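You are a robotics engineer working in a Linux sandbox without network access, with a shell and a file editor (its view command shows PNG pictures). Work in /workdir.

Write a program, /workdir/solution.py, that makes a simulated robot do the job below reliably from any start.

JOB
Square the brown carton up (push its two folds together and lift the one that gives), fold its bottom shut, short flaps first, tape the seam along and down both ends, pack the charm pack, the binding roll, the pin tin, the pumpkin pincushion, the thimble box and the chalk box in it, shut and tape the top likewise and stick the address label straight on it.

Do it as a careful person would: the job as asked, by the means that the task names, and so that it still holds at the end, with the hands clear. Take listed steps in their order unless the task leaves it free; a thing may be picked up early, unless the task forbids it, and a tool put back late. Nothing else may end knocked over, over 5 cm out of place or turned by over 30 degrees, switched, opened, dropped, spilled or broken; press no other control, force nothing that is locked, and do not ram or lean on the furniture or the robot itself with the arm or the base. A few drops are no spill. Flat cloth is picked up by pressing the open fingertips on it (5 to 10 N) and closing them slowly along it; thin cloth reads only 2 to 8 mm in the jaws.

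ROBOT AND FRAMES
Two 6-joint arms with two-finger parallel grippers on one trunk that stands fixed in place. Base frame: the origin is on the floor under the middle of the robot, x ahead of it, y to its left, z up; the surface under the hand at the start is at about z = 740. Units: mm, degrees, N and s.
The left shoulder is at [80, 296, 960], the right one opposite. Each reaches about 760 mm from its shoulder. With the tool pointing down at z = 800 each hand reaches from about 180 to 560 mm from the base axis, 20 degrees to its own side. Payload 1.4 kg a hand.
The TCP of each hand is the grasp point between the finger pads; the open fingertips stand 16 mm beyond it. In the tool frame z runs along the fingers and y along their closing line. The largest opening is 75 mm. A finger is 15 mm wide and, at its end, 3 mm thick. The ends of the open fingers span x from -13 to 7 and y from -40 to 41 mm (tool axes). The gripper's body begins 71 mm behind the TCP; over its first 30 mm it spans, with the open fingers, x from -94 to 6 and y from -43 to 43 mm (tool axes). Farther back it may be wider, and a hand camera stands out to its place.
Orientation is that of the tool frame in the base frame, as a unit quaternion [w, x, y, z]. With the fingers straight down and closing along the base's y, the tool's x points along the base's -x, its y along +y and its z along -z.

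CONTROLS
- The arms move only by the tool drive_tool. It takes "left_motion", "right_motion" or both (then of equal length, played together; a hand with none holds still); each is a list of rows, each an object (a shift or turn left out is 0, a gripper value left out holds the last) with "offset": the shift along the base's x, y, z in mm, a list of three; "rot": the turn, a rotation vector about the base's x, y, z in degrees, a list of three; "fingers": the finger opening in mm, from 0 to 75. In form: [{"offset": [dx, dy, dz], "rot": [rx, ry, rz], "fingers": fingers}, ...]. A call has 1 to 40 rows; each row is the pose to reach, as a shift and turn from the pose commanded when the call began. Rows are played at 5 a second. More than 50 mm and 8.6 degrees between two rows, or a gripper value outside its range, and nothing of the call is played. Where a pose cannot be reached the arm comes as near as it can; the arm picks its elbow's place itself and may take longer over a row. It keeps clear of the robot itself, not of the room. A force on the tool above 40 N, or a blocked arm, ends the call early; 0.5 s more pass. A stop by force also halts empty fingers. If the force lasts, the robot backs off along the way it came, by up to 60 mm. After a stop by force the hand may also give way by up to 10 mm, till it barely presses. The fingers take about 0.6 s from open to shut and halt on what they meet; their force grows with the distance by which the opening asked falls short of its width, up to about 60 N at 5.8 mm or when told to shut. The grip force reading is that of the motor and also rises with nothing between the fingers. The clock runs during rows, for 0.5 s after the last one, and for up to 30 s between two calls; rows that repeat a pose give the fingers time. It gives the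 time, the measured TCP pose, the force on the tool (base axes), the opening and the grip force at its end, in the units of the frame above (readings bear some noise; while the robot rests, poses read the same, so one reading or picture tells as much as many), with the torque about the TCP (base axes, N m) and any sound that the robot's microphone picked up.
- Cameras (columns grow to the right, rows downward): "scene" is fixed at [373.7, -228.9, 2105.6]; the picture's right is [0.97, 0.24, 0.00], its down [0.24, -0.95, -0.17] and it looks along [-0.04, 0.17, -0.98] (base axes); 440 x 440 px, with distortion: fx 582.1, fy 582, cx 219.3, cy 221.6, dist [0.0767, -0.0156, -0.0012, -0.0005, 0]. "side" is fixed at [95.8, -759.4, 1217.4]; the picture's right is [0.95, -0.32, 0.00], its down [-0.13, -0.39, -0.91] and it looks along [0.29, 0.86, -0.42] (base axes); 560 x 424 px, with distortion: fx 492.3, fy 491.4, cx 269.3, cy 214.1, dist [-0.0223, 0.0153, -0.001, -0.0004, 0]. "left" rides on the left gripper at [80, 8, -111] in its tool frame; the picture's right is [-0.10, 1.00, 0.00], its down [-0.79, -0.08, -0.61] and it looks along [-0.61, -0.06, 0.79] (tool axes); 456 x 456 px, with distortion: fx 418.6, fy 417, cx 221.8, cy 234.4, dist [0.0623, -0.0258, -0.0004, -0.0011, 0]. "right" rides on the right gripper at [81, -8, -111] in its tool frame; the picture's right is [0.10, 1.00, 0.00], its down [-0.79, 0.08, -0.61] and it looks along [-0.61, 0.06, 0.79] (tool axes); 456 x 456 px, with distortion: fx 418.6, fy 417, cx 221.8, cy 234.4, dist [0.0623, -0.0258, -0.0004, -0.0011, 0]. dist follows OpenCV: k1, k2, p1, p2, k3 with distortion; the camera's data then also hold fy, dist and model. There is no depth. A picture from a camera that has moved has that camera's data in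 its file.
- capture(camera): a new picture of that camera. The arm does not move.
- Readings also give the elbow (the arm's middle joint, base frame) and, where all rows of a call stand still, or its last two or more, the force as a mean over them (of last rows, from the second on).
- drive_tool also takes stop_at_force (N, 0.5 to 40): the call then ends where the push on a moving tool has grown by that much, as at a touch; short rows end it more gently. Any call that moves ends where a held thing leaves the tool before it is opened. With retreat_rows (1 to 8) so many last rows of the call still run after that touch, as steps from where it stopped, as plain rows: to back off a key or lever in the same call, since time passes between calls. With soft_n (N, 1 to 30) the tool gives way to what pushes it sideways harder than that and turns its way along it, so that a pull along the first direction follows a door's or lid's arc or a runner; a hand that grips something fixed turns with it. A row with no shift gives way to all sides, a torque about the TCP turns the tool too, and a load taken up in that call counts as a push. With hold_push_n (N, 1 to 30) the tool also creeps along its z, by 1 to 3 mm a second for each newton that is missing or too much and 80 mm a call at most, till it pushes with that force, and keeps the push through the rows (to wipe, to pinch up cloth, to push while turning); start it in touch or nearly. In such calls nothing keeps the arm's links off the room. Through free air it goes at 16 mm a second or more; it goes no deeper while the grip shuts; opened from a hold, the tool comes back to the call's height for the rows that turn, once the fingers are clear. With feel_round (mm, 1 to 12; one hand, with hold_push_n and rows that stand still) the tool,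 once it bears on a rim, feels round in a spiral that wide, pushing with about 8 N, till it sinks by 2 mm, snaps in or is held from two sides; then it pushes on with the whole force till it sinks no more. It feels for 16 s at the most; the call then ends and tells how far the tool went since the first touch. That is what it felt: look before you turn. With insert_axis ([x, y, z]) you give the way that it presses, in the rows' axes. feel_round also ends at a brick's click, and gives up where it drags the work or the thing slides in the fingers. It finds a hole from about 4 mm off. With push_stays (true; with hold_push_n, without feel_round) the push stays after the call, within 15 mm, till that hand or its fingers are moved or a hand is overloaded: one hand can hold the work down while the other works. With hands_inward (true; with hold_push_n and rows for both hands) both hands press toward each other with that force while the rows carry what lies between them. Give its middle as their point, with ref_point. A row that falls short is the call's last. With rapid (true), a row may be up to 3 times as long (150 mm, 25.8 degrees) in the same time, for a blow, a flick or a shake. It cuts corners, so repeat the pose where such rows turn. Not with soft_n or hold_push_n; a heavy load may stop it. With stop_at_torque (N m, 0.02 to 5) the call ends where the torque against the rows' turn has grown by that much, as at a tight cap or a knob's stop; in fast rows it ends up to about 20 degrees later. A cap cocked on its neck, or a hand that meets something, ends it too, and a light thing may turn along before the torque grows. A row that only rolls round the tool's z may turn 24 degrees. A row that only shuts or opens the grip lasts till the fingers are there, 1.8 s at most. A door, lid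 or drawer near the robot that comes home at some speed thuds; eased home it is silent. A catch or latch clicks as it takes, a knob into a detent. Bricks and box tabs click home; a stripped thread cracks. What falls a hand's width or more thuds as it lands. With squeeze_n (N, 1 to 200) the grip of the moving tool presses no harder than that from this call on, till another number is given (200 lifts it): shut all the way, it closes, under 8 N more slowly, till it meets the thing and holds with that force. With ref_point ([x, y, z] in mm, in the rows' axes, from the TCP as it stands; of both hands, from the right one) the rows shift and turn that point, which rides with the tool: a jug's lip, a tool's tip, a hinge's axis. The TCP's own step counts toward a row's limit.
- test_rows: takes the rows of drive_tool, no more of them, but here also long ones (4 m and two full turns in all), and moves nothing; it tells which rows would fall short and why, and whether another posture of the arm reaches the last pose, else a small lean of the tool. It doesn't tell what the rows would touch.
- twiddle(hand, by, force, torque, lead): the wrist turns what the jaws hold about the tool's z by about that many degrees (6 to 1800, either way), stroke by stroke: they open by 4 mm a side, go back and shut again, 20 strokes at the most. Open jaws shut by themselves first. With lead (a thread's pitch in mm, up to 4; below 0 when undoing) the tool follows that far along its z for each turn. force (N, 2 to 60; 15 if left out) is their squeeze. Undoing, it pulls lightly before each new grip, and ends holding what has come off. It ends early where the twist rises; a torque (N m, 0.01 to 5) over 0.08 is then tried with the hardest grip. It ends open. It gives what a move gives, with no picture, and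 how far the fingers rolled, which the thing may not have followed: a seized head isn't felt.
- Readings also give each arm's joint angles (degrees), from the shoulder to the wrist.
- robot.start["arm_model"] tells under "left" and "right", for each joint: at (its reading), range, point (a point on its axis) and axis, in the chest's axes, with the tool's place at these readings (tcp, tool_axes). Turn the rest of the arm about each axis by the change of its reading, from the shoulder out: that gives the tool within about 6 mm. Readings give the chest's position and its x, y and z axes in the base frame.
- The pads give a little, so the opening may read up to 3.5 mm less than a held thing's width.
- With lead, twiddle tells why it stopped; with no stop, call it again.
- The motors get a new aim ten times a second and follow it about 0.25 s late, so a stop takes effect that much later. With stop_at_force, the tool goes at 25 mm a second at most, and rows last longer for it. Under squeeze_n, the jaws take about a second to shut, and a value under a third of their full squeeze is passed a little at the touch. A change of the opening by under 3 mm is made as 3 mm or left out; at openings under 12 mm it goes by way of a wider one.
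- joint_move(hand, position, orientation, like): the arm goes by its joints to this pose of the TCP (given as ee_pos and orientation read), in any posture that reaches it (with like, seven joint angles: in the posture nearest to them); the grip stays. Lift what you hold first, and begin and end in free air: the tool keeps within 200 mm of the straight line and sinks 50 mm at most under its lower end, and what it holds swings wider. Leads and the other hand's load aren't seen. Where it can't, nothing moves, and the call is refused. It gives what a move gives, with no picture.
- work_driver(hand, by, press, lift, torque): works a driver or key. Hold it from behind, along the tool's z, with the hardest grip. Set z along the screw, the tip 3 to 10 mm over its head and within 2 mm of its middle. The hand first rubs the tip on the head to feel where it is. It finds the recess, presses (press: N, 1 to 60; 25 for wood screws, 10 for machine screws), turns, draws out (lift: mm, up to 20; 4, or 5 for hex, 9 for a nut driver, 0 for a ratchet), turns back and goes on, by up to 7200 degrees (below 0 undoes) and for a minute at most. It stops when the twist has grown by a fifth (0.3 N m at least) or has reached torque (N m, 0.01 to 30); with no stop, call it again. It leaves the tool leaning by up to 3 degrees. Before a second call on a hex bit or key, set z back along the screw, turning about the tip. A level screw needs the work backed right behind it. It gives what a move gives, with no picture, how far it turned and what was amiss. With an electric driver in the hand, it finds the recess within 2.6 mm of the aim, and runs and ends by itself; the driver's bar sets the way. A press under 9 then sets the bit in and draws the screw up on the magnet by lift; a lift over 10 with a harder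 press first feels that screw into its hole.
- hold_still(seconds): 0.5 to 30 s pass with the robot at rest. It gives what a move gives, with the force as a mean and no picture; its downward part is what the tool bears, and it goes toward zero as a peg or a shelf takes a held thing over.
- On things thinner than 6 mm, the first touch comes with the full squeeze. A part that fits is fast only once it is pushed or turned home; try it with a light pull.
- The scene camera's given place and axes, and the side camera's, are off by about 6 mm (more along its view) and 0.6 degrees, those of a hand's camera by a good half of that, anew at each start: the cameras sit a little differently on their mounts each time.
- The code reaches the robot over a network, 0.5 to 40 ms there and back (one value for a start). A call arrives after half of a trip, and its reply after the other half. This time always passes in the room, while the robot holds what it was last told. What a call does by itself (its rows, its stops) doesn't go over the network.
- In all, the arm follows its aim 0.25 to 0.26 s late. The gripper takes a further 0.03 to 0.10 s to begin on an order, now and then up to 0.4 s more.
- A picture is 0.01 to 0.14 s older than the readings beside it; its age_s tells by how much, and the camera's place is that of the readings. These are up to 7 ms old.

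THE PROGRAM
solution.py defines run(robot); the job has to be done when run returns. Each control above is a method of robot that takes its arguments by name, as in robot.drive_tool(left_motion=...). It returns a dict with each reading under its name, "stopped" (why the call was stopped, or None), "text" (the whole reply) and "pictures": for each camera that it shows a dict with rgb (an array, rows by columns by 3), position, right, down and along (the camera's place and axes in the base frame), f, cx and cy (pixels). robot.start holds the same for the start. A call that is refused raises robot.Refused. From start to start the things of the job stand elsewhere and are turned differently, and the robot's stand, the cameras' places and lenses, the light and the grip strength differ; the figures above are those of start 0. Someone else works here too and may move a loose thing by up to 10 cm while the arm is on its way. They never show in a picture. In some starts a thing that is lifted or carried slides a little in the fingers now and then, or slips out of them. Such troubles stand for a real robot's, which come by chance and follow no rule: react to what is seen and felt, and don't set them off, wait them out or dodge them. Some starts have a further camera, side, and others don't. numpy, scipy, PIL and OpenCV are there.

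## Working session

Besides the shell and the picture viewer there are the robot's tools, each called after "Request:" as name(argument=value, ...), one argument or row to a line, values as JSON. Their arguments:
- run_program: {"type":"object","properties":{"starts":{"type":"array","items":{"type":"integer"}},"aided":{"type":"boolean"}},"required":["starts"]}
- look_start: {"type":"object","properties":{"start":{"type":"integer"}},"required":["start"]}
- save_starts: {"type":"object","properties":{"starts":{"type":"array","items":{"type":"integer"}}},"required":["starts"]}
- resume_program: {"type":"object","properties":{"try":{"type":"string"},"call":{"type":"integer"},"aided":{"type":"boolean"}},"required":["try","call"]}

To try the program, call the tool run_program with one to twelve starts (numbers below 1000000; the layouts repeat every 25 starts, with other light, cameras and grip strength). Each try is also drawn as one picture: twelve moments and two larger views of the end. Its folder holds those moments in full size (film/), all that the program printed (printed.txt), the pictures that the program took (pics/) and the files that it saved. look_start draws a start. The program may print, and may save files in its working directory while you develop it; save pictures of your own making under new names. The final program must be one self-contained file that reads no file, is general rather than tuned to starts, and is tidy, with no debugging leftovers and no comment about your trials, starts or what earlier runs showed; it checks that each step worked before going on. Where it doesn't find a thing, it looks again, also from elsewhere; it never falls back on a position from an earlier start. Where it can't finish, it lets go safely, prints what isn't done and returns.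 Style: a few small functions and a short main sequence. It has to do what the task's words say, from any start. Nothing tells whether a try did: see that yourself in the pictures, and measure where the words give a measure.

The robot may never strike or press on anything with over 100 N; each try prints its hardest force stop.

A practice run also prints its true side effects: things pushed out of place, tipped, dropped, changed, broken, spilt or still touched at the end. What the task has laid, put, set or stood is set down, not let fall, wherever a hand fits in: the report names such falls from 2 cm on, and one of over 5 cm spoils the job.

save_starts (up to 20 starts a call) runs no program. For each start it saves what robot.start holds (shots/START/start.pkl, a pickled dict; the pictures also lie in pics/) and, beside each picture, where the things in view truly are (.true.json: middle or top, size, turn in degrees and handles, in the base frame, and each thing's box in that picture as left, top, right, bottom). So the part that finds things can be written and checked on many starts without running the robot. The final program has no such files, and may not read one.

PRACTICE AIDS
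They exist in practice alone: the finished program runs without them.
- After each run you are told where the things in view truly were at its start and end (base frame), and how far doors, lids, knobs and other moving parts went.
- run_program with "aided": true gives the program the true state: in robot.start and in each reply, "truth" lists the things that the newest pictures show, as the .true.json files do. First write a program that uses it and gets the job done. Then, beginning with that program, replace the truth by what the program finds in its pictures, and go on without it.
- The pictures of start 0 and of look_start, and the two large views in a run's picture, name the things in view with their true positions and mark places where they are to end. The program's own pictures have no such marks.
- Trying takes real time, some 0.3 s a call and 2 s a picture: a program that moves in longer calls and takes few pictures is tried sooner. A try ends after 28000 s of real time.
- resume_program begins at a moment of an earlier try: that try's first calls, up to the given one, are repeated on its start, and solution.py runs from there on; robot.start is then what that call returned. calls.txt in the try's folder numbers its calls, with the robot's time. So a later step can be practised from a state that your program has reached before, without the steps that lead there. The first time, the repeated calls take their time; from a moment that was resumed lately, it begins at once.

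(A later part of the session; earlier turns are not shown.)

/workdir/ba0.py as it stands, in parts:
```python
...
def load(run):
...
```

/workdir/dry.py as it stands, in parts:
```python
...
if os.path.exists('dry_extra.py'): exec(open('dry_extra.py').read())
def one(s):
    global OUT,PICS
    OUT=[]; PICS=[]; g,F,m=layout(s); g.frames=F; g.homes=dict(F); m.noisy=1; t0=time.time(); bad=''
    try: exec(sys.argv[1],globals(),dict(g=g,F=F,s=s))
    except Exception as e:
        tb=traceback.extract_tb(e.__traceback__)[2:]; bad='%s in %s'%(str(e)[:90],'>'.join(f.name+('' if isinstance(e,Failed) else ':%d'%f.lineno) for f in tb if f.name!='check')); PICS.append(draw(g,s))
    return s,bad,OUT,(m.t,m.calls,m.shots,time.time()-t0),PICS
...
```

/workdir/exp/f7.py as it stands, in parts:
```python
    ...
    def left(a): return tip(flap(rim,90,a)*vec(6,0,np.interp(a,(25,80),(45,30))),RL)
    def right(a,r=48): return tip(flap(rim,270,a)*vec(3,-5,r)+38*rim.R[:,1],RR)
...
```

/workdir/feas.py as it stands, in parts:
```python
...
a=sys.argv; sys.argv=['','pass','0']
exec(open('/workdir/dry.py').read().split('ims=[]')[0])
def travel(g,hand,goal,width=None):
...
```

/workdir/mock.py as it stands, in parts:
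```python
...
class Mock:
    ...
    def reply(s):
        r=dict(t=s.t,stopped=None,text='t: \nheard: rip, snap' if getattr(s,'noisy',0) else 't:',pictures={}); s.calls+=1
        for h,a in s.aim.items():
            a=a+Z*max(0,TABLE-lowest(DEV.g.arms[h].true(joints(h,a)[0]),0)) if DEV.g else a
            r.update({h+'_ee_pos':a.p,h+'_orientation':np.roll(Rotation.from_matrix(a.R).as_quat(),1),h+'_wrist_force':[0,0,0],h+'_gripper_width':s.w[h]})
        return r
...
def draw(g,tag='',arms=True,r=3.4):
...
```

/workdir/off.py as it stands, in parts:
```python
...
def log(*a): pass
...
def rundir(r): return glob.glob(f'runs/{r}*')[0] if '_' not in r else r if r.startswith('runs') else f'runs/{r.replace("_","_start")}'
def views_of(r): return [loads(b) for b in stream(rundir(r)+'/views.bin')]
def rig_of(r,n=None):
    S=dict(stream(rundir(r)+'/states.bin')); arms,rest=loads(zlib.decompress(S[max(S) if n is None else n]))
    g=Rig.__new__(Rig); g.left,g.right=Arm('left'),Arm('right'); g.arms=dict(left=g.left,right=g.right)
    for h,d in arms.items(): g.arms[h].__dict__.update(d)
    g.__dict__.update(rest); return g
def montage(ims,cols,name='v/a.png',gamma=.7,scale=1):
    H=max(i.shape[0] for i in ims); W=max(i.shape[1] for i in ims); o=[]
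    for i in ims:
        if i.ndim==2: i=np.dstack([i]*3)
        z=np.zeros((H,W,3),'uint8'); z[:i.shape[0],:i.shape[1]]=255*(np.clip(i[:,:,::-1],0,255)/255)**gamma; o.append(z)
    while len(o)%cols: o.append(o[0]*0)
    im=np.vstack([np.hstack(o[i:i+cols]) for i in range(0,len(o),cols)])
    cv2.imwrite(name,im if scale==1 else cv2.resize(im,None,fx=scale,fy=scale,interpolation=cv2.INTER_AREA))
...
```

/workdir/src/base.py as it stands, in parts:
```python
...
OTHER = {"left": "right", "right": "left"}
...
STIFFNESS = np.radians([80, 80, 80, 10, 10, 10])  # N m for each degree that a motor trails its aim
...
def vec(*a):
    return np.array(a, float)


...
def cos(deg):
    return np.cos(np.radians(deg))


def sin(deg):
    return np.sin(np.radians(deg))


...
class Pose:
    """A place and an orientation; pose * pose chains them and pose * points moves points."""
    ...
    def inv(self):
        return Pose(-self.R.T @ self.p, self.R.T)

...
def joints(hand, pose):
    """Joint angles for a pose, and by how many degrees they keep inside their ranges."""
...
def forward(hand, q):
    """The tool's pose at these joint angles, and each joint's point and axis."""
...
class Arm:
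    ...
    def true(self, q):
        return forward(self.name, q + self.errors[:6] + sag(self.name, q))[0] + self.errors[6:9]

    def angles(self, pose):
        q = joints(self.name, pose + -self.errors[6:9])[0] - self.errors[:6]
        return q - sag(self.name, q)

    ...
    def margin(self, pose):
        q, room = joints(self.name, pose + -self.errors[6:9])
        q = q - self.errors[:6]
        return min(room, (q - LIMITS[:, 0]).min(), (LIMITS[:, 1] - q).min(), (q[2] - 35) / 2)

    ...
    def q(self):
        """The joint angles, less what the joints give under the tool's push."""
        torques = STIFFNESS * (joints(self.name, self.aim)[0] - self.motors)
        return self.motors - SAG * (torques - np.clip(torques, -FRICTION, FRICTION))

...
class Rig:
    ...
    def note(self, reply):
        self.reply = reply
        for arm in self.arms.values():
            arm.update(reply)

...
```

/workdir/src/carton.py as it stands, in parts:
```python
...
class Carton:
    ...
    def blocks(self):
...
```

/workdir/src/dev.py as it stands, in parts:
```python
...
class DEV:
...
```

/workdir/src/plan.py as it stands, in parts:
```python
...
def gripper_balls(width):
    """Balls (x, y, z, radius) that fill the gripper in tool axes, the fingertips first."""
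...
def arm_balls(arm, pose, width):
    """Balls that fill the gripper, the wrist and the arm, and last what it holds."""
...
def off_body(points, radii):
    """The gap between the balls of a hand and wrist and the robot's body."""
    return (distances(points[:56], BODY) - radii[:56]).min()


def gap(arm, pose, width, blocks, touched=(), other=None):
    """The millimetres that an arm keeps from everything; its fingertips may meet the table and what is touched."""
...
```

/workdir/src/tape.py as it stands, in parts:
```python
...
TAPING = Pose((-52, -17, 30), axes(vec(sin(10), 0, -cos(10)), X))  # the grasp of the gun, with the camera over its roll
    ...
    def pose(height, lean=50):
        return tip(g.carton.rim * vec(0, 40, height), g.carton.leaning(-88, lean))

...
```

```bash
cd /workdir && for s in 109 122 104 110; do echo == $s; sed -n '/STEP.*tape/,/STEP.*\(lay_down\|tidy\)/p' runs/093_start$s/log.txt | sed 's/\. / /g; s/\.\]/]/g' | grep -v "^#[0-9]* seam [0-9]" | cut -c1-170 | awk '/^TROUBLE/{print; n++; if (n==1 && "'$s'"!="109") exit; next} {print}'; done
```

```text
== 109
STEP 368 tape
gun [427.3 -548.9 32.8] 0.61 0.61
#376 took gun 
#381 track [441 -201 861] yaw 32 err [-18 5.8 0 ] -0.6 skew -1 flaps [47 73 90 72] ['0.49'] 
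#405 seam held BB=90 FB=90 LB=90 RB=90
roll (-120, -42, 42) [-2 -1 -2] [0 -2 -4]
 #408 drive_tool None ['heard: rip, rip']
roll (-114, -11, 42) [-1 -5 -8] [0 -6 -5]
 #409 drive_tool None ['heard: rip']
roll (-114, -11, 42) [-1 -5 -1] [-0 -6 -5]
#410 wall 
 #411 drive_tool None ['heard: rip']
roll (-91, 17, 5) [0 -2 0] [1 -2 -3]
roll (-58, 13, 5) [-19 -52 -33] [1 -5 -4]
TROUBLE the roller has left its way
 #413 drive_tool None ['heard: snap']
#431 track [440 -201 861] yaw 32 err [-17.6 4.1 0 ] -0.6 skew -0 flaps [80 95 95 95] ['0.60'] carton[397 -244 861] y-57 t90 BB=89 FB=89 LB=89 RB=89
STEP 431 tape
gun [428.4 -551.6 32.4] 0.64 0.61
gun [428.9 -551.7 33.1] 0.62 0.63
#448 took gun 
#453 track [441 -200 861] yaw 32 err [-16.6 5 0 ] -0.6 skew -0 flaps [80 95 95 95] ['0.52'] 
#471 seam held BB=90 FB=90 LB=90 RB=90
roll (-120, -42, 42) [-3 -2 -1] [1 -2 -4]
 #474 drive_tool None ['heard: rip, rip']
roll (-114, -11, 42) [-2 -4 -8] [-0 -6 -5]
 #475 drive_tool None ['heard: rip']
roll (-114, -11, 42) [-1 -4 1] [-1 -7 -5]
#476 wall 
roll (-91, 17, 5) [1 -3 1] [1 -1 -3]
 #478 drive_tool None ['heard: rip']
roll (-58, 13, 5) [-18 -53 -32] [1 -5 -3]
TROUBLE the roller has left its way
 #485 drive_tool None ['heard: snap']
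#497 track [440 -201 861] yaw 32 err [-17.1 4 0 ] -0.5 skew -1 flaps [82 84 95 84] ['0.60'] BB=89 FB=89 LB=89 RB=89
STEP 497 tidy_up
== 122
STEP 336 tape
gun [503.4 -511.5 39.7] 0.54 0.44
#344 took gun 
#349 track [461 -195 861] yaw 32 err [-12.8 -4.9 0 ] 0.0 skew -1 flaps [46 86 51 89] ['0.53'] 
#369 seam held carton[412 -227 861] y-59 t90 BB=90 FB=90 LB=90 RB=90
roll (-120, -42, 42) [-1 -1 -2] [1 -3 -6]
 #372 drive_tool None ['heard: rip, rip']
roll (-114, -11, 42) [-3 -1 -8] [0 -5 -6]
 #373 drive_tool None ['heard: rip']
roll (-114, -11, 42) [-0 -1 -0] [-1 -7 -6]
#374 wall 
roll (-91, 17, 5) [1 -2 0] [1 -1 -3]
 #376 drive_tool None ['heard: rip, rip']
roll (-58, 13, 5) [2 -17 2] [1 -2 4]
 #377 drive_tool None ['heard: rip']
roll (-58, 13, 5) [2 -4 2] [0 -1 4]
#378 mid 
 #383 drive_tool None ['heard: rip, rip, rip, rip']
 #384 drive_tool None ['heard: rip, rip']
roll (50, 14, -54) [-5 -7 -2] [-1 -1 2]
roll (50, 14, -54) [-4 -5 -2] [0 -1 3]
roll (50, 14, -54) [-2 -2 -2] [-1 -1 2]
aside [-5.1 -6.5 -5.6] 6.7
 #392 drive_tool None ['heard: rip']
roll (92, 14, -54) [-6 -10 -2] [-1 -2 3]
roll (92, 14, -54) [-5 -6 -2] [-2 -1 2]
 #394 drive_tool None ['heard: rip']
roll (92, 14, -54) [-1 -0 -2] [-1 -3 1]
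#395 end 
 #396 drive_tool None ['the left forearm leant on something, up to 7 N']
roll (122, 17, -54) [-16 -23 -3] [-6 -5 -8]
TROUBLE the roller has left its way
== 104
STEP 299 tape
gun [431.7 -468.3 40.2] 0.55 0.41
#308 took gun RW=89
#313 track [454 -178 861] yaw 32 err [-2.1 -1.1 0 ] -0.3 skew -1 flaps [49 83 47 80] ['0.56'] 
#332 seam held carton[393 -214 861] y-58 t90 BB=90 FB=90 LB=90 RB=90
roll (-120, -42, 42) [-1 -4 -0] [1 -3 -5]
 #335 drive_tool None ['heard: rip, rip']
roll (-114, -11, 42) [-1 -2 -7] [0 -7 -6]
 #336 drive_tool None ['heard: rip']
roll (-114, -11, 42) [-1 -2 0] [-1 -7 -5]
#337 wall 
roll (-91, 17, 5) [2 -2 2] [0 -1 -3]
 #339 drive_tool None ['heard: rip, rip']
roll (-58, 13, 5) [2 -15 1] [1 -2 4]
 #340 drive_tool None ['heard: rip']
roll (-58, 13, 5) [1 -1 1] [1 -2 4]
#341 mid 
 #346 drive_tool None ['heard: rip, rip, rip, rip, rip']
 #347 drive_tool None ['heard: rip']
roll (50, 14, -54) [-3 -8 -1] [-1 -2 2]
roll (50, 14, -54) [-4 -2 -1] [-1 -1 2]
aside [-5 -6.6 -5.6] 8.4
 #354 drive_tool None ['heard: rip']
roll (92, 14, -54) [-6 -11 -1] [-0 -1 2]
 #355 drive_tool None ['heard: rip']
roll (92, 14, -54) [-3 -5 -1] [-2 -1 2]
roll (92, 14, -54) [-1 -0 -1] [-1 -2 2]
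#357 end 
roll (122, 17, -54) [-3 -6 -1] [-2 -3 -5]
 #359 drive_tool None ['the left forearm leant on something, up to 6 N']
roll (122, 17, -54) [-5 -7 -0] [-6 -5 -5]
 #360 drive_tool None ['the left forearm leant on something, up to 8 N']
roll (122, 17, -54) [-5 -7 -0] [-7 -6 -6]
 #361 drive_tool None ['the left forearm leant on something, up to 8 N']
roll (122, 17, -54) [-4 -5 -1] [-8 -9 -7]
 #362 drive_tool None ['the left forearm leant on something, up to 8 N']
roll (123, -10, -54) [-1 1 -1] [1 1 -3]
roll (115, -43, -54) [1 -0 4] [-0 6 -3]
#364 down carton[396 -213 861] y-58 t90
 #365 drive_tool None ['heard: snap']
roll (140, -44, -45) [-2 -2 -1] [-1 -1 -5]
#367 taped [True, True, True, False] carton[395 -213 861] y-58 t90
#384 track [453 -168 861] yaw 33 err [-2 -1.6 0 ] 0.4 skew -1 flaps [90 90 90 90] ['0.64', '0.52'] carton[395 -206 861] y-57 t90
TROUBLE the tape does not hold
== 110
STEP 331 tape
gun [459.4 -491.8 39.3] 0.62 0.50
#340 took gun 
 #341 drive_tool stopped in row 7 (right hand): the held thing left the tool; the commanded pose is now the measured one ['stopped in row 7 (right hand): the held thing l
TROUBLE an arm was stopped
```

```bash
cd /workdir && ./px 130 20 350 280 1.2 3 093_109:410,476 093_122:374,395 093_104:357,364; ./st 093_109 410 412; ./st 093_122 374 377; ./st 093_104 361 365; grep -h "^roll (-114\|^roll (-58\|^roll (115" runs/093_start1{02,06,10}/log.txt
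```

```text
410 [0 37 11] e[0 -7 6] P[0 -5 -17] F[0 5 16] w26 | [-1 -114 -12] e[-1 -5 -8] P[0 7 0] F[0 -6 -5] w21
411 [1 38 10] e[1 -7 5] P[0 0 -17] F[0 -2 17] w26 | [0 -93 17] e[0 -2 0] P[0 0 0] F[1 -2 -3] w21
412 [1 38 10] e[1 -7 5] P[0 0 -17] F[0 0 17] w26 | [-19 -110 -20] e[-19 -52 -33] P[0 0 -7] F[1 -5 -4] w21
374 [-2 38 9] e[-2 -3 4] P[0 -5 -17] F[1 5 16] w27 | [0 -114 -11] e[-3 -1 -7] P[0 6 0] F[-1 -7 -6] w21
375 [-2 38 7] e[-2 -3 2] P[0 0 -17] F[1 0 17] w27 | [1 -93 17] e[1 -2 0] P[0 0 0] F[1 -1 -3] w21
376 [-3 38 7] e[-3 -3 2] P[0 0 -17] F[0 -1 17] w27 | [2 -75 15] e[2 -17 2] P[0 0 -7] F[1 -2 4] w21
377 [-3 38 7] e[-3 -3 2] P[0 0 -17] F[0 -1 16] w27 | [2 -62 15] e[4 -19 2] P[0 0 -7] F[0 -1 4] w21
361 [48 62 8] e[2 0 5] P[0 0 -12] F[0 -1 12] w0 | [-4 117 16] e[-16 -23 -2] P[0 0 0] F[-8 -9 -7] w21
362 [48 62 8] e[2 0 5] P[0 0 -12] F[-1 1 14] w0 | [-1 124 -11] e[-1 1 -1] P[0 0 0] F[1 1 -3] w21
363 [48 63 7] e[2 1 4] P[0 5 -12] F[1 -3 14] w0 | [1 115 -39] e[1 0 4] P[0 -7 0] F[0 6 -3] w21
364 [48 63 7] e[2 1 4] P[0 5 -12] F[1 -3 14] w0 | [1 115 -39] e[1 0 4] P[0 -7 0] F[0 6 -3] w21
365 [48 63 7] e[2 1 4] P[0 5 -12] F[1 -2 14] w0 | [1 115 -41] e[1 0 3] P[0 -7 0] F[-1 7 -6] w21
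roll (-114, -11, 42) [-2. -3. -8.] [-0. -5. -6.]
roll (-114, -11, 42) [-1. -3. 1.] [-1. -6. -6.]
roll (-58, 13, 5) [1. -14. 2.] [1. -2. 3.]
roll (-58, 13, 5) [1. -2. 3.] [1. -1. 4.]
roll (115, -43, -54) [3. 5. 5.] [-1. 7. -2.]
roll (115, -43, -54) [3. 4. 1.] [1. 7. -4.]
roll (-114, -11, 42) [-0. -1. -6.] [0. -6. -6.]
roll (-114, -11, 42) [-0. -1. -1.] [-1. -7. -5.]
roll (-58, 13, 5) [4. -18. 2.] [1. -1. 2.]
roll (-58, 13, 5) [2. -2. 2.] [1. -1. 3.]
roll (115, -43, -54) [-3. -8. 5.] [-1. 6. -4.]
roll (115, -43, -54) [-2. -8. -1.] [-2. 5. -2.]
roll (-114, -11, 42) [-0. -5. -8.] [1. -6. -4.]
roll (-114, -11, 42) [-1. -5. 1.] [-0. -6. -6.]
roll (-58, 13, 5) [2. -18. -1.] [0. -0. 2.]
roll (-58, 13, 5) [1. -3. -1.] [0. -1. 3.]
roll (115, -43, -54) [-4. -6. 5.] [-1. 5. -3.]
roll (115, -43, -54) [-2. -6. 0.] [-1. 6. -2.]
```

View /workdir/v/a.png

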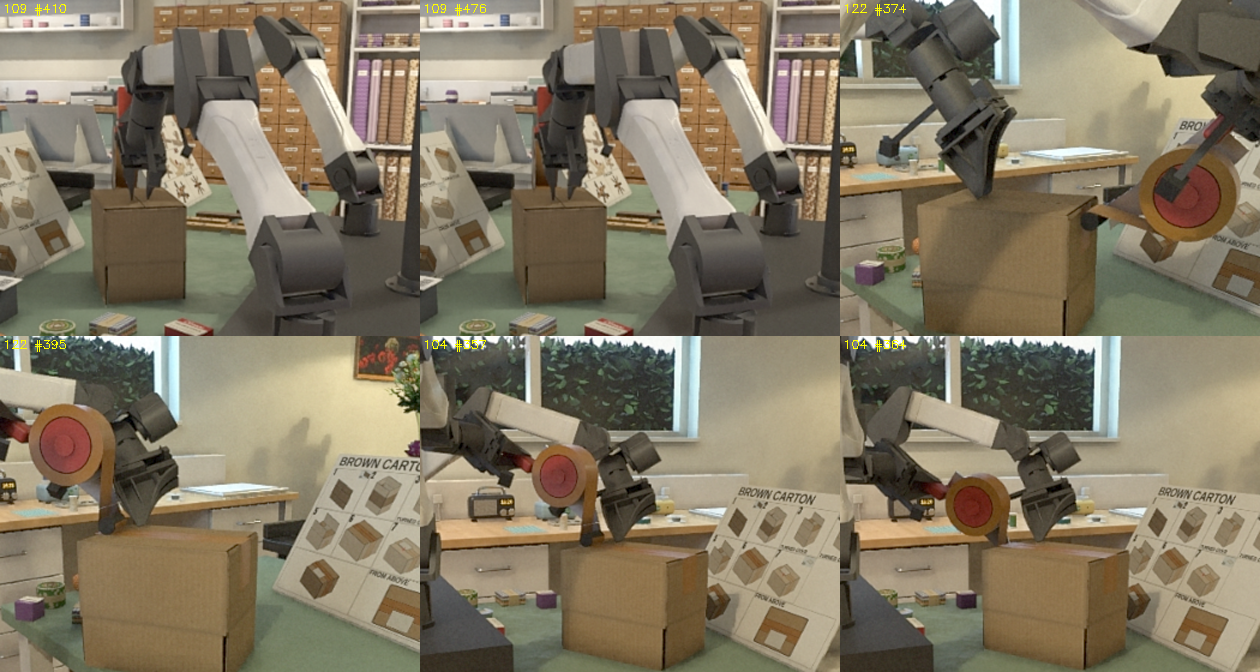

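```bash
cd /workdir && cat > /tmp/a.py <<'E'
exec(open('/workdir/off.py').read())
for r in ('093_102','093_104','093_106','093_110','093_122'):
    L=open(rundir(r)+'/log.txt').read().split('\n')
    for i,l in enumerate(L):
        if re.match(r'#\d+ end',l):
            n0=int(l[1:].split()[0])
            for n in range(n0+1,n0+5):
                g=rig_of(r,n); rim=g.carton.rim; p=rim.inv()*(g.right.pose*g.right.point)
                if p[2]<5 or p[1]<95: break
                A=arm_balls(g.right,g.right.pose,22); B=arm_balls(g.left,g.left.pose,0); D=cdist(A[0],B[0])-A[1][:,None]-B[1]; D[:,:16]=99
                i,j=np.unravel_index(D.argmin(),D.shape); E=B[0][len(gripper_balls(0))+8]
                H=g.right.pose*TAPING.inv()*vec(-154,-17,29)
                print(r,n,np.round(p),'gap %.0f'%D.min(),i-len(gripper_balls(0)),j-len(gripper_balls(0)),'elbow',np.round(rim.inv()*E),'handle',np.round((H-E)@rim.R),'F',np.round(g.right.force@rim.R),'J %.0f'%g.right.margin(g.right.pose),'body %.0f'%off_body(*A))
E
python3 /tmp/a.py; sed -n '/STEP 3[89].* tape\|STEP 40.* tape/,/STEP.*lay_down/p' runs/093_start104/log.txt | sed 's/\. / /g; s/\.\]/]/g' | sed -n '/aside/,$p' | cut -c1-120; ./px 0 0 456 456 1 3 093_104:374-384@left,478-489@left 093_102:390-400@left
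```

```text
093_102 375 [ -2. 118.  17.] gap 23 45 -12 elbow [ 47. 448. 247.] handle [ -61. -109.  -31.] F [-2. -1. -4.] J 33 body 105
093_104 358 [ -3. 116.  16.] gap 21 13 8 elbow [ 28. 407. 199.] handle [-65. -74.  16.] F [-2. -3. -5.] J 37 body 114
093_104 359 [ -5. 115.  17.] gap 19 13 8 elbow [ 28. 407. 199.] handle [-63. -73.  16.] F [-6. -5. -5.] J 38 body 112
093_104 360 [ -5. 115.  17.] gap 16 13 8 elbow [ 29. 408. 200.] handle [-58. -72.  15.] F [-7. -6. -6.] J 39 body 111
093_104 361 [ -4. 117.  16.] gap 11 13 8 elbow [ 29. 408. 199.] handle [-52. -70.  15.] F [-8. -9. -7.] J 41 body 110
093_104 464 [ -1. 120.  18.] gap 19 13 8 elbow [ 34. 406. 208.] handle [-69. -68.  10.] F [-2. -2. -3.] J 38 body 109
093_106 397 [ -0. 119.  17.] gap 18 45 -12 elbow [ 10. 447. 243.] handle [ -44. -111.  -26.] F [-1. -0. -5.] J 34 body 115
093_110 423 [ -0. 119.  18.] gap 20 45 -12 elbow [ 35. 448. 244.] handle [ -55. -109.  -28.] F [-1.  0. -4.] J 33 body 103
093_122 396 [-16.  99.  14.] gap 39 13 8 elbow [ 35. 410. 178.] handle [-68. -90.  34.] F [-6. -5. -8.] J 35 body 120
093_122 397 [-17.  97.  15.] gap 40 13 8 elbow [ 36. 411. 179.] handle [-67. -91.  32.] F [-1. -1. -4.] J 35 body 120
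093_122 398 [-17.  98.  15.] gap 40 13 8 elbow [ 36. 411. 179.] handle [-67. -91.  31.] F [-0.  0. -4.] J 35 body 120
093_122 399 [-17.  98.  15.] gap 40 13 8 elbow [ 35. 412. 181.] handle [-67. -92.  30.] F [-0.  0. -4.] J 35 body 120
aside [-5.1 -6.5 -5.6] 10.7
 #460 drive_tool None ['heard: rip']
roll (92, 14, -54) [-6 -9 -1] [-1 -0 3]
roll (92, 14, -54) [-3 -6 -0] [-1 -1 3]
 #462 drive_tool None ['heard: rip']
roll (92, 14, -54) [-1 -0 -0] [-1 -2 3]
#463 end 
roll (122, 17, -54) [-1 -2 1] [-2 -2 -3]
roll (123, -10, -54) [1 0 3] [-1 -1 -4]
 #466 drive_tool None ['heard: rip, rip']
roll (115, -43, -54) [2 4 5] [0 6 -3]
roll (115, -43, -54) [0 3 1] [-1 7 -3]
#468 down carton[396 -207 861] y-56 t90
 #470 drive_tool None ['heard: snap']
roll (140, -44, -35) [0 -1 -0] [-1 -1 -4]
#472 taped [True, True, True, True] carton[417 -215 861] y-48 t90
#489 track [466 -165 861] yaw 41 err [-2 -2.1 0 ] -0.4 skew 0 flaps [90 90 90 90] ['0.64', '0.56'] carton[413 -209 861] 
STEP 489 lay_down
```

View /workdir/v/a.png

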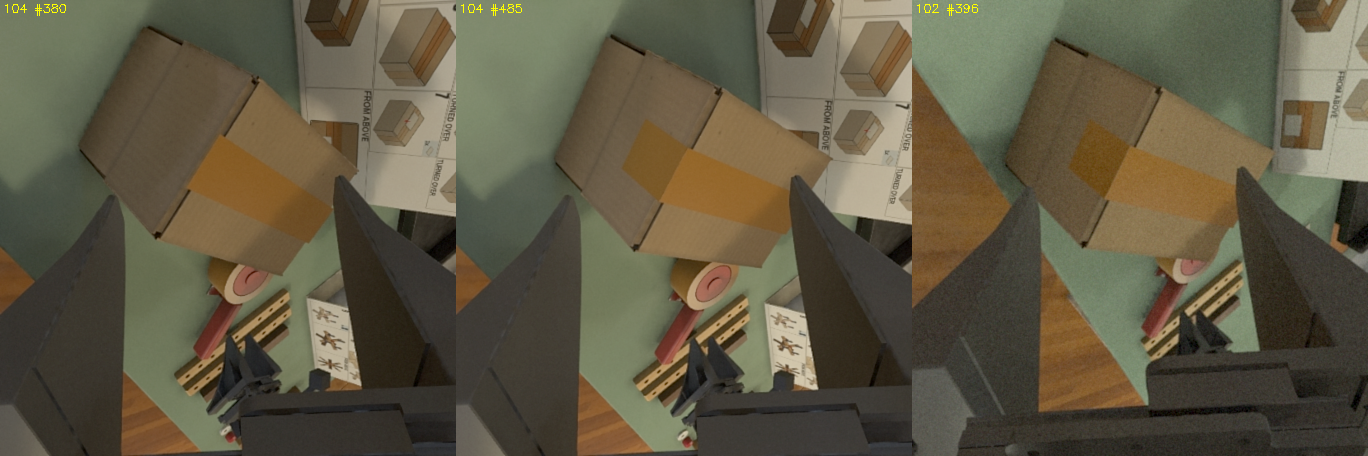

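```bash
cd /workdir && cat > /tmp/a.py <<'E'
exec(open('/workdir/off.py').read())
for r,n in (('093_102',375),('093_104',358),('093_104',361),('093_104',464),('093_106',397),('093_110',423),('093_122',396),('093_122',398)):
    g=rig_of(r,n); q=joints('left',g.left.pose)[0]; t,P,A=forward('left',q)
    out=vec(cos(q[0]),-sin(q[0]),0); a=q[1]+q[2]-90; fx=out*cos(a)-Z*sin(a); fz=out*sin(a)+Z*cos(a); F=Pose(P[2],np.column_stack([fx,np.cross(fz,fx),fz]))
    G=g.right.pose*TAPING.inv()
    print(r,n,np.round(q),'handle',np.round(F.inv()*(G*vec((-154,-17,29),(-100,-17,29)))).tolist(),'body',np.round(F.inv()*(g.right.pose*vec((-94,0,-60),(-44,0,-166)))).tolist(),'F',np.round((g.right.force+4.3*Z)@F.R),np.round(g.left.errors[6:9]))
E
python3 /tmp/a.py; ./px 0 0 400 300 1.6 2 093_122:395 093_104:357
```

```text
093_102 375 [34. 41. 77. 16. 52. 24.] handle [[88.0, -93.0, 12.0], [140.0, -105.0, 4.0]] body [[77.0, -135.0, 6.0], [79.0, -251.0, -12.0]] F [ 1. -2.  0.] [3. 4. 4.]
093_104 358 [30. 55. 52. 42. 41. 20.] handle [[27.0, -93.0, 26.0], [76.0, -107.0, 7.0]] body [[13.0, -134.0, 22.0], [5.0, -249.0, 1.0]] F [ 2. -3. -0.] [-2. -1.  2.]
093_104 361 [30. 55. 52. 41. 41. 20.] handle [[31.0, -79.0, 25.0], [79.0, -97.0, 7.0]] body [[13.0, -119.0, 21.0], [-2.0, -233.0, -2.0]] F [  5. -12.  -2.] [-2. -1.  2.]
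093_104 464 [29. 53. 56. 39. 40. 19.] handle [[24.0, -92.0, 19.0], [74.0, -106.0, 3.0]] body [[10.0, -134.0, 14.0], [4.0, -249.0, -7.0]] F [ 0. -2.  1.] [-2. -1.  2.]
093_106 397 [33. 42. 75. 17. 51. 24.] handle [[85.0, -86.0, 15.0], [137.0, -98.0, 6.0]] body [[73.0, -128.0, 10.0], [75.0, -243.0, -11.0]] F [-0. -1. -1.] [-17.   7.  -0.]
093_110 423 [35. 42. 76. 17. 52. 24.] handle [[86.0, -91.0, 14.0], [138.0, -103.0, 6.0]] body [[74.0, -133.0, 9.0], [77.0, -248.0, -10.0]] F [-1. -1. -0.] [-9. -2.  0.]
093_122 396 [31. 61. 42. 45. 41. 21.] handle [[41.0, -101.0, 44.0], [87.0, -118.0, 22.0]] body [[24.0, -141.0, 41.0], [8.0, -255.0, 20.0]] F [ 2. -7. -3.] [ 5. -7.  2.]
093_122 398 [31. 60. 42. 45. 41. 21.] handle [[43.0, -102.0, 42.0], [89.0, -119.0, 20.0]] body [[25.0, -142.0, 39.0], [8.0, -256.0, 18.0]] F [-0. -0.  0.] [ 5. -7.  2.]
```

View /workdir/v/a.png

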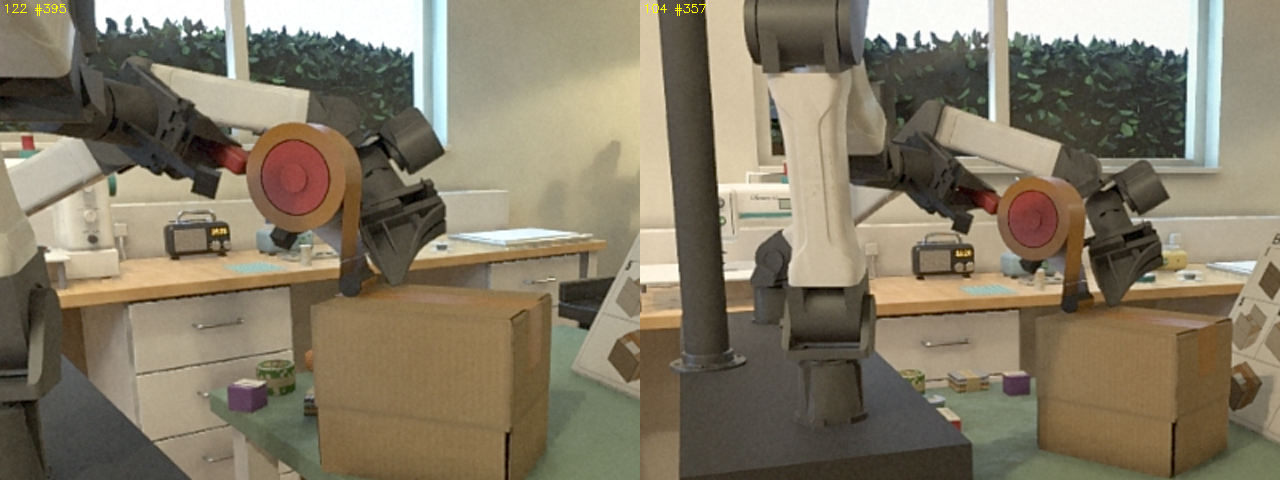

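```bash
cd /workdir && sed -n '/TROUBLE the roller/,$p' runs/093_start122/log.txt | cut -c1-250 | head -20; grep -i "leant\|touch" runs/093_start122/*.txt | grep -v log.txt | head; ls runs/093_start122 runs/093_start122/film; cat > /tmp/a.py <<'E'
exec(open('/workdir/off.py').read())
V=[v for v in views_of('093_122') if 396<=v.n<=416]
print([(v.n,v.name) for v in V])
for n in range(396,416):
    g=rig_of('093_122',n); print(n,np.round(g.left.pose.p),np.round(g.right.pose.p),np.round(g.right.force),g.right.width)
E
python3 /tmp/a.py
```

```text
TROUBLE the roller has left its way
 #397 drive_tool None ['the left forearm leant on something, up to 7 N']
 #403 drive_tool None ['heard: snap']
#415 track [463. -187. 861.] yaw 34 err [-13.7 -5.3 0. ] 0.0 skew -1 flaps [95. 87. 85. 94.] ['0.60'] carton[416 -221 861] y-56 t90
STEP 415 tape
gun [507.5 -513.7 40.7] 0.27 0.41
TROUBLE no free way for the arm
 #427 drive_tool None ["left hand out of reach, approached as far as the arm can: row 3 (row 3: the arm would meet the robot's body; short by 17.0 mm and 0.0 degrees)"]
 #434 drive_tool None ["left hand out of reach, approached as far as the arm can: row 1 (row 1: the arm would meet the robot's body; short by 3.0 mm and 0.0 degrees)"]
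#444 track [463. -187. 861.] yaw 34 err [-13.1 -5.2 0. ] -0.4 skew -0 flaps [95. 85. 79. 95.] ['0.58'] 
STEP 444 tidy_up
gun [507.8 -514. 40.5] 0.63 0.31
shift gun r [562. -568.] 10.0
gun [507.7 -512.3 39.7] 0.55 0.49
shift gun r [562. -568.] 10.0
#456 took gun 
gun [561.4 -572.7 7.7] 0.60 0.41
runs/093_start122:
calls.txt
film
film.png
log.txt
pics
printed.txt
solution.py
states.bin
views.bin

runs/093_start122/film:
00_0s.png
01_45s.png
02_119s.png
03_180s.png
04_264s.png
05_372s.png
06_489s.png
07_595s.png
08_710s.png
09_819s.png
10_934s.png
11_967s.png
[(411, 'left'), (414, 'right'), (415, 'scene')]
396 [ 468. -105.  929.] [ 313.   -9. 1065.] [-2. -7. -8.] 21.8
397 [ 469. -104.  931.] [ 313.   -9. 1065.] [-0. -1. -4.] 21.8
398 [ 469. -103.  931.] [ 313.   -9. 1065.] [-0.  0. -4.] 21.8
399 [ 470. -106.  937.] [ 313.   -9. 1065.] [-0.  0. -4.] 21.8
400 [471. -69. 990.] [ 313.   -9. 1065.] [ 0. -0. -4.] 21.8
401 [231. 479. 989.] [ 313.   -9. 1065.] [-1. -1. -4.] 21.8
402 [231. 479. 989.] [ 313.   -9. 1093.] [-1. -4. -5.] 21.8
403 [231. 479. 989.] [ 552. -516.  997.] [-5.  5. -6.] 21.8
404 [231. 479. 989.] [ 471. -563.  844.] [ 3. -2. -4.] 21.8
405 [231. 479. 989.] [ 476. -561.  775.] [ 2. -1. -3.] 21.8
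406 [231. 479. 989.] [ 475. -561.  773.] [ 1. -1.  3.] 21.8
407 [231. 479. 989.] [ 475. -561.  773.] [ 0.  0. -0.] 45.8
408 [231. 479. 989.] [ 468. -561.  834.] [-1.  1. -1.] 45.8
409 [ 344.    3. 1064.] [ 468. -561.  834.] [ 0.  0. -1.] 45.8
410 [ 344.    3. 1064.] [ 468. -561.  834.] [ 1. -1. -1.] 45.8
411 [ 344.    3. 1064.] [ 468. -561.  834.] [ 1. -1. -1.] 45.8
412 [ 345.    3. 1064.] [ 275. -226. 1099.] [-1. -1.  0.] 74.8
413 [ 345.    3. 1064.] [ 275. -226. 1099.] [ 1. -0.  1.] 74.8
414 [ 345.    3. 1064.] [ 275. -226. 1099.] [ 1. -0.  1.] 74.8
415 [ 345.    3. 1064.] [ 275. -226. 1099.] [ 1. -0.  1.] 74.8
```

```bash
cd /workdir && cat > /tmp/a.py <<'E'
exec(open('/workdir/off.py').read())
def wrench(a):
    t,P,A=forward(a.name,a.motors); tau=STIFFNESS*(joints(a.name,a.aim)[0]-a.motors)*1000
    J=np.hstack([np.cross(A,t.p-P),A]); w=np.linalg.solve(J,tau); return w[:3],w[3:],t
for r,n,m in (('093_104',361,464),('093_104',360,464),('093_122',396,398)):
    g=rig_of(r,n); F,M,t=wrench(g.right); F0,M0,_=wrench(rig_of(r,m).right); F=F-F0; M=M-M0
    p=t.p+np.cross(F,M)/(F@F); G=t*TAPING.inv()
    print(r,n,'line in gun frame',np.round(G.inv()*p),'dir',np.round(F@G.R,1),'pitch',round(F@M/(F@F)),' tool',np.round(t.inv()*p),np.round(F@t.R,1))
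for r,n,m in (('093_104',361,357),('093_122',396,395)):
    a,b=rig_of(r,n).left,rig_of(r,m).left
    print('left dtau',np.round(STIFFNESS*(b.motors-a.motors)*1000))
E
python3 /tmp/a.py; python3 - <<'E'
import json
for t in json.load(open('/workdir/shots/0/pics/000_scene.true.json')) if isinstance(json.load(open('/workdir/shots/0/pics/000_scene.true.json')),list) else json.load(open('/workdir/shots/0/pics/000_scene.true.json'))['things']:
    if 'gun' in t['name']: print(t)
E
```

```text
093_104 361 line in gun frame [-119.    6.   89.] dir [-4.9 -1.7 -4.9] pitch 12  tool [-56. -23. -70.] [-5.7  1.7  4. ]
093_104 360 line in gun frame [-137.  -10.   99.] dir [-4.8 -2.  -5.6] pitch 7  tool [-72.  -7. -83.] [-5.7  2.   4.7]
093_122 396 line in gun frame [-147.   -5.  121.] dir [-7.9 -2.9 -7.8] pitch 27  tool [ -78.  -12. -106.] [-9.1  2.9  6.3]
left dtau [ 324.  -35. -225.   94.   39.  -13.]
left dtau [  0. -36.  23.  -4.   7.  -3.]
```

```bash
cd /workdir && cat > /tmp/a.py <<'E'
exec(open('/workdir/off.py').read())
for r,ns in (('093_104',(464,357,358,359,360,361,362)),('093_122',(395,396,397,398))):
  for n in ns:
    g=rig_of(r,n); o=[]
    for a in (g.right,g.left): o+=[np.round(a.motors,1),np.round(STIFFNESS*(a.angles(a.goal)-a.motors)*1000)]
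    print(r[4:],n,*o)
g=rig_of('093_122',396); t,P,A=forward('right',g.right.motors); print(np.round(P)); t,P,A=forward('left',g.left.motors); print(np.round(P))
E
python3 /tmp/a.py | sed 's/  */ /g'
```

```text
104 464 [ 75.1 -9.7 136.5 -31.9 131.5 -49.9] [ 68. 647. -501. 73. -7. 74.] [29. 53.7 55.5 40.1 41.2 17.1] [ 77. -380. 558. -110. -150. -38.]
104 357 [ 70.4 -10.8 138.5 -31. 129. -50.9] [ 463. 255. -515. -256. -240. 139.] [29.7 55.9 51.2 42.2 41.6 17.6] [ 136. -195. 462. -169. -197. -80.]
104 358 [ 74. -10.5 137.4 -31.6 131.7 -49.6] [ 449. 606. -743. 37. -86. 11.] [29.7 56.1 50.9 42.5 41.5 17.6] [ 136. -378. 817. -214. -188. -71.]
104 359 [ 74.3 -9.6 136.6 -31.5 132.9 -49.6] [ 567. 1144. -1438. 28. -234. 33.] [29.7 56. 51.3 41.9 41.3 17.7] [ 191. -247. 293. -105. -154. -94.]
104 360 [ 74.5 -8.2 135.2 -31.2 134.3 -49.3] [ 727. 1487. -1683. -36. -424. -13.] [29.5 55.8 51.5 41.6 41.4 17.7] [ 404. -86. -41. -51. -163. -102.]
104 361 [ 74.5 -6.4 133.7 -31.3 135.5 -49. ] [ 987. 1306. -1703. -38. -598. -62.] [29.5 55.9 51.3 41.7 41.4 17.7] [ 460. -231. 237. -74. -159. -93.]
104 362 [ 74.6 -6.6 140.6 -38.5 131.7 -49. ] [-179. -76. 433. -54. -66. -84.] [29.5 55.9 51.5 41.6 41.4 17.7] [ 460. -155. 54. -53. -163. -103.]
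122 395 [ 65.1 -11. 139.9 -32.6 124.3 -50.6] [ 356. 380. -1368. -122. -284. 172.] [31. 57.1 48. 37.6 41.5 21.9] [ 208. -97. -129. -93. -111. -77.]
122 396 [ 68.3 -11.7 139.4 -31.9 129.7 -49. ] [ 1244. 1143. -1609. -29. -563. -9.] [31. 57.2 48. 37.6 41.5 21.9] [ 208. -133. -107. -97. -104. -79.]
122 397 [ 68.3 -11.7 139.4 -31.8 130.4 -49.1] [ 0. -83. 193. 17. -63. 25.] [30.8 56.6 47.7 37.6 40. 21.8] [256. 320. 102. -45. 29. 11.]
122 398 [ 68.3 -11.7 139.5 -31.8 130.4 -49.2] [ 0. -46. 162. 17. -53. 26.] [30.8 56.4 48. 37.4 40.1 21.9] [ 256. 505. -320. 3. 8. 1.]
[[ 60. -300. 960.]
 [ 67. -281. 960.]
 [ 48. -331. 1219.]
 [ 133. -117. 1116.]
 [ 160. -49. 1109.]
 [ 160. -49. 1109.]]
[[ 60. 300. 960.]
 [ 77. 290. 960.]
 [ 267. 175. 1103.]
 [ 483. 45. 1097.]
 [ 522. 22. 1038.]
 [ 522. 22. 1038.]]
```

```bash
cd /workdir && cat >> mock.py <<'E'
def mock_of(r,n):
    g=rig_of(r,n); m=Mock(0); os.makedirs('/tmp/mo',exist_ok=True); DEV.f=open('/tmp/mo/l','w'); DEV.st=open('/tmp/mo/s','wb'); DEV.vf=open('/tmp/mo/v','wb'); DEV.g=None
    m.aim={h:a.aim for h,a in g.arms.items()}; m.w={h:float(np.clip(a.width,0,75)) for h,a in g.arms.items()}; g.robot=m; m.noisy=1; g.note(m.reply()); return g
E
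cat > tryat.py <<'E'
# python3 tryat.py 'code' RUN_START:CALL ... : dry run from recorded states
src=open('/workdir/dry.py').read(); exec(src[:src.index('def one(s)')])
ims=[]
for a in sys.argv[2:]:
    r,n=a.split(':'); g=mock_of(r,int(n)); OUT=[]; bad=''; t0=time.time()
    try: exec(sys.argv[1],globals(),dict(g=g))
    except Exception as e:
        tb=traceback.extract_tb(e.__traceback__)[2:]; bad='%s in %s'%(str(e)[:90],'>'.join(f.name+('' if isinstance(e,Failed) else ':%d'%f.lineno) for f in tb if f.name!='check'))
    print(a,'; '.join(k for k,_ in itertools.groupby(o for _,o in OUT)),bad,'(%.0fs)'%(time.time()-t0)); ims.append(draw(g,a))
montage(ims,4,gamma=1)
E
python3 tryat.py 'lay_down(g)' 093_102:400 093_104:489 093_110:449 093_106:422
cat > /tmp/a.py <<'E'
exec(open('/workdir/off.py').read())
for r,ns in (('093_122',range(416,428,1)),('093_105',range(425,436))):
  last=None
  for n in ns:
    g=rig_of(r,n); o=str([(np.round(a.angles(a.goal)),round(gap(a,a.goal,a.width,g.blocks(),(),arm_balls(g.arms[OTHER[a.name]],g.arms[OTHER[a.name]].pose,75))),a.idle) for a in g.arms.values()])
    if o!=last: print(r,n,o)
    last=o
E
python3 /tmp/a.py | sed 's/  */ /g; s/array//g'; sed -n '/STEP 425/,$p' runs/093_start105/log.txt | cut -c1-150 | head -5
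```

```text
093_102:400 flank [25 -87 -43] True 9; flank [81 5 -31] True 10 type object 'DEV' has no attribute 'last' in lay_down:1394>track:2>track:1082>look:649>_view2:1985 (1s)
093_104:489 flank [25 -87 -43] True 10; flank [75 5 -44] False 6 type object 'DEV' has no attribute 'last' in lay_down:1394>track:2>track:1082>look:649>_view2:1985 (0s)
093_110:449 flank [25 -87 -43] True 10; flank [82 47 -31] False 5 type object 'DEV' has no attribute 'last' in lay_down:1394>track:2>track:1082>look:649>_view2:1985 (0s)
093_106:422 flank [17 -94 -3 ] True 13; flank [64 38 -67] False 4 type object 'DEV' has no attribute 'last' in lay_down:1394>track:2>track:1082>look:649>_view2:1985 (1s)
093_122 416 [(([ 59., 10., 82., 53., 111., -46.]), 170, False), (([-43., 4., 99., 76., 90., -11.]), 114, True)]
093_122 417 [(([ 75., 74., 52., -4., 138., 102.]), 7, False), (([-43., 4., 99., 76., 90., -11.]), 81, True)]
093_122 419 [(([ 75., 74., 52., -4., 138., 102.]), 7, True), (([-43., 4., 99., 76., 90., -11.]), 81, False)]
093_122 420 [(([ 75., 74., 52., -4., 138., 102.]), 7, True), (([-17., 29., 81., 63., 71., -13.]), 28, False)]
093_122 422 [(([ 75., 74., 52., -4., 138., 102.]), 7, True), (([-17., 29., 81., 63., 71., -13.]), 28, True)]
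093_122 423 [(([ 75., 74., 52., -4., 138., 102.]), 7, False), (([-17., 29., 81., 63., 71., -13.]), 28, False)]
093_122 424 [(([ 75., 74., 52., -4., 138., 102.]), 8, False), (([-17., 28., 82., 62., 71., -13.]), 28, False)]
093_122 427 [(([ 76., 72., 56., -5., 138., 103.]), 1, False), (([-17., 28., 82., 62., 71., -13.]), 28, False)]
093_105 425 [(([-43., 7., 96., 81., 91., -14.]), 114, True), (([ 38., -29., 120., 63., 119., -29.]), 105, False)]
093_105 426 [(([-43., 7., 96., 81., 91., -14.]), 114, True), (([-28., 15., 109., 52., 57., 1.]), 48, False)]
093_105 428 [(([-43., 7., 96., 81., 91., -14.]), 114, True), (([-28., 15., 109., 52., 57., 1.]), 48, True)]
093_105 429 [(([-43., 7., 96., 81., 91., -14.]), 114, False), (([-28., 15., 109., 52., 57., 1.]), 48, False)]
093_105 430 [(([-43., 7., 96., 81., 91., -14.]), 114, False), (([-28., 15., 109., 52., 57., 1.]), 47, False)]
093_105 433 [(([-43., 7., 96., 81., 91., -14.]), 114, False), (([-33., 12., 94., 72., 57., -4.]), 78, False)]
093_105 434 [(([-43., 7., 96., 81., 91., -14.]), 114, False), (([-44., 1., 101., 75., 92., -11.]), 114, True)]
093_105 435 [(([ 57., 13., 78., 63., 111., -50.]), 142, False), (([-44., 1., 101., 75., 92., -11.]), 114, True)]
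STEP 425 tidy_up
gun [379.8 177.7 352.7] 0.02 0.19
TROUBLE no free way for the arm
#442 track [457. -200. 861.] yaw 34 err [3.2 -11.8 0. ] -0.4 skew -3 flaps [3. 74. 0. 71.] ['0.52'] 
STEP 442 tidy_up
```

```bash
cd /workdir; for s in 105 110; do sed -n '/STEP.*turn_gun/,/STEP.*stand_up/p' runs/093_start$s/log.txt | cut -c1-150 | grep -v track; done; sed -n '/STEP 331 tape/,/seam/p' runs/093_start110/log.txt | cut -c1-150; for s in 101 111; do echo == $s; sed -n '/STEP.*open_flat/,/STEP.*tidy/p' runs/093_start$s/log.txt | sed 's/\. / /g; s/\.\]/]/g' | cut -c1-200; done; grep -h "left the tool" runs/093_*/log.txt | wc -l
```

```text
STEP 196 turn_gun
rest [0. 0.] 32.0 13.6
shift gun r [411. -584.] 12.0
gun [411.8 -578.9 3.4] 0.54 0.43
shift gun r [411. -584.] 12.0
#205 took gun 
 #206 drive_tool stopped in row 7 (right hand): the held thing left the tool; the commanded pose is now the measured one ['stopped in row 7 (right han
TROUBLE an arm was stopped
STEP 220 turn_gun
gun [937.6 -242.4 211. ] 0.01 0.18
gun [780.4 -200.7 -17.4] 0.01 0.00
gun [400.2 -599.7 3.9] 0.53 0.21
rest [-10. -4.] 24.0 13.4
shift gun r [391. -604.] 12.0
gun [401.9 -596.8 2.3] 0.55 0.46
shift gun r [391. -604.] 12.0
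#250 took gun 
STEP 256 stand_up
STEP 143 turn_gun
rest [0. 0.] 40.0 13.5
shift gun r [460. -490.] 12.0
gun [460.4 -489.7 11.6] 0.63 0.61
shift gun r [460. -490.] 12.0
#152 took gun 
 #153 drive_tool stopped in row 6 (right hand): the held thing left the tool; the commanded pose is now the measured one ['stopped in row 6 (right han
TROUBLE an arm was stopped
STEP 167 turn_gun
gun [455.5 -460.3 327.8] 0.16 0.48
gun [459.2 -487.1 14.6] 0.27 0.56
rest [0. -3.] 40.0 13.5
shift gun r [460. -490.] 12.0
gun [459.5 -488.5 14.3] 0.63 0.61
shift gun r [460. -490.] 12.0
#193 took gun 
STEP 199 stand_up
STEP 331 tape
gun [459.4 -491.8 39.3] 0.62 0.50
#340 took gun 
 #341 drive_tool stopped in row 7 (right hand): the held thing left the tool; the commanded pose is now the measured one ['stopped in row 7 (right han
TROUBLE an arm was stopped
#356 track [437. -201. 861.] yaw 34 err [-0. -1.8 0. ] -0.2 skew -0 flaps [47. 88. 47. 90.] ['0.60'] 
STEP 356 tape
gun [458.9 -511.9 39.3] 0.64 0.42
gun [458.1 -511.9 38.7] 0.61 0.50
#372 took gun 
#377 track [437. -202. 861.] yaw 34 err [0. -2. 0.] -0.3 skew -0 flaps [47. 88. 47. 90.] ['0.61'] 
#380 seam 1 
== 101
STEP 65 open_flat
carton [526.7 -53.4 67.5] 0.82 0.47
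squaring [-127 -7] 55.5 0 8.3
chose 0 of 90 15.0
chose 55 of 90 10.1
 #80 drive_tool None ["right hand out of reach, approached as far as the arm can: row 35 (row 35: the arm would meet the robot's body; short by 6.0 mm and 0.0 degrees)"]
TROUBLE an arm was stopped
 #89 drive_tool None ["right hand out of reach, approached as far as the arm can: row 1 (row 1: the arm would meet the robot's body; short by 5.0 mm and 0.0 degrees)"]
STEP 89 open_flat
carton [397.2 -69.2 14.2] 0.55 0.38
squaring [-12 -11] 165.8 0 5.9
thimble box [367.1 327.1 10.8] 0.66 0.39
charm pack [394.4 221.7 20.7] 0.71 0.44
binding roll [431.6 320.6 0 ] 0.62 0.38
pumpkin pincushion [476.5 227.6 0 ] 0.75 0.46
pin tin [757.2 -174.2 0 ] 0.18 0.05
pin tin [757.7 -173.3 0 ] 0.15 0.05
pin tin [540.8 156.1 0 ] 0.62 0.36
chalk box [576.4 315.6 22.7] 0.59 0.40
chose 57 of 90 9.9
chose 86 of 90 -26.8
TROUBLE the right hand has no room at [340 29 803]
STEP 168 tidy_up
== 111
STEP 61 open_flat
carton [313.4 -217.6 8.4] 0.81 0.51
squaring [87 48] 11.6 0 7.9
shift pumpk l [316 204] 12.0
pumpkin pincushion [416.1 8.9 0 ] 0.71 0.48
shift pumpk l [316 204] 12.0
#77 took pumpkin pincushion carton[317 -151 742] y-82 t0 BW=178 LW=2 RW=2
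shift thimb r [508 36] 12.0
thimble box [502.1 -97.8 85.9] 0.56 0.64
shift thimb r [508 36] 12.0
#92 took thimble box 
carton [313.5 -217.6 8.3] 0.80 0.50
squaring [56 18] 16.3 -30 8.9
chose 0 of 90 15.0
chose 2 of 90 14.8
#115 dragged 
carton [370.6 -204.7 -6 ] 0.81 0.59
squaring [29 35] 154.0 0 6.0
chose 83 of 90 5.1
chose 53 of 90 -9.1
TROUBLE the right hand has no room at [358 -133 808]
STEP 131 open_flat
carton [370.4 -204.7 -6 ] 0.81 0.60
squaring [30 35] 154.0 0 6.0
charm pack [758.7 -168.9 -13.7] 0.23 0.01
charm pack [239.5 45.8 48.7] 0.72 0.45
binding roll [268 134.7 0 ] 0.70 0.35
pumpkin pincushion [317.5 203 0 ] 0.74 0.45
pin tin [404.7 97.7 0 ] 0.67 0.42
chalk box [407.6 188.5 120.2] 0.66 0.46
thimble box [508 38.8 -5.6] 0.70 0.57
chose 83 of 90 5.2
chose 53 of 90 -8.9
TROUBLE the right hand has no room at [358 -133 808]
STEP 199 tidy_up
3
```

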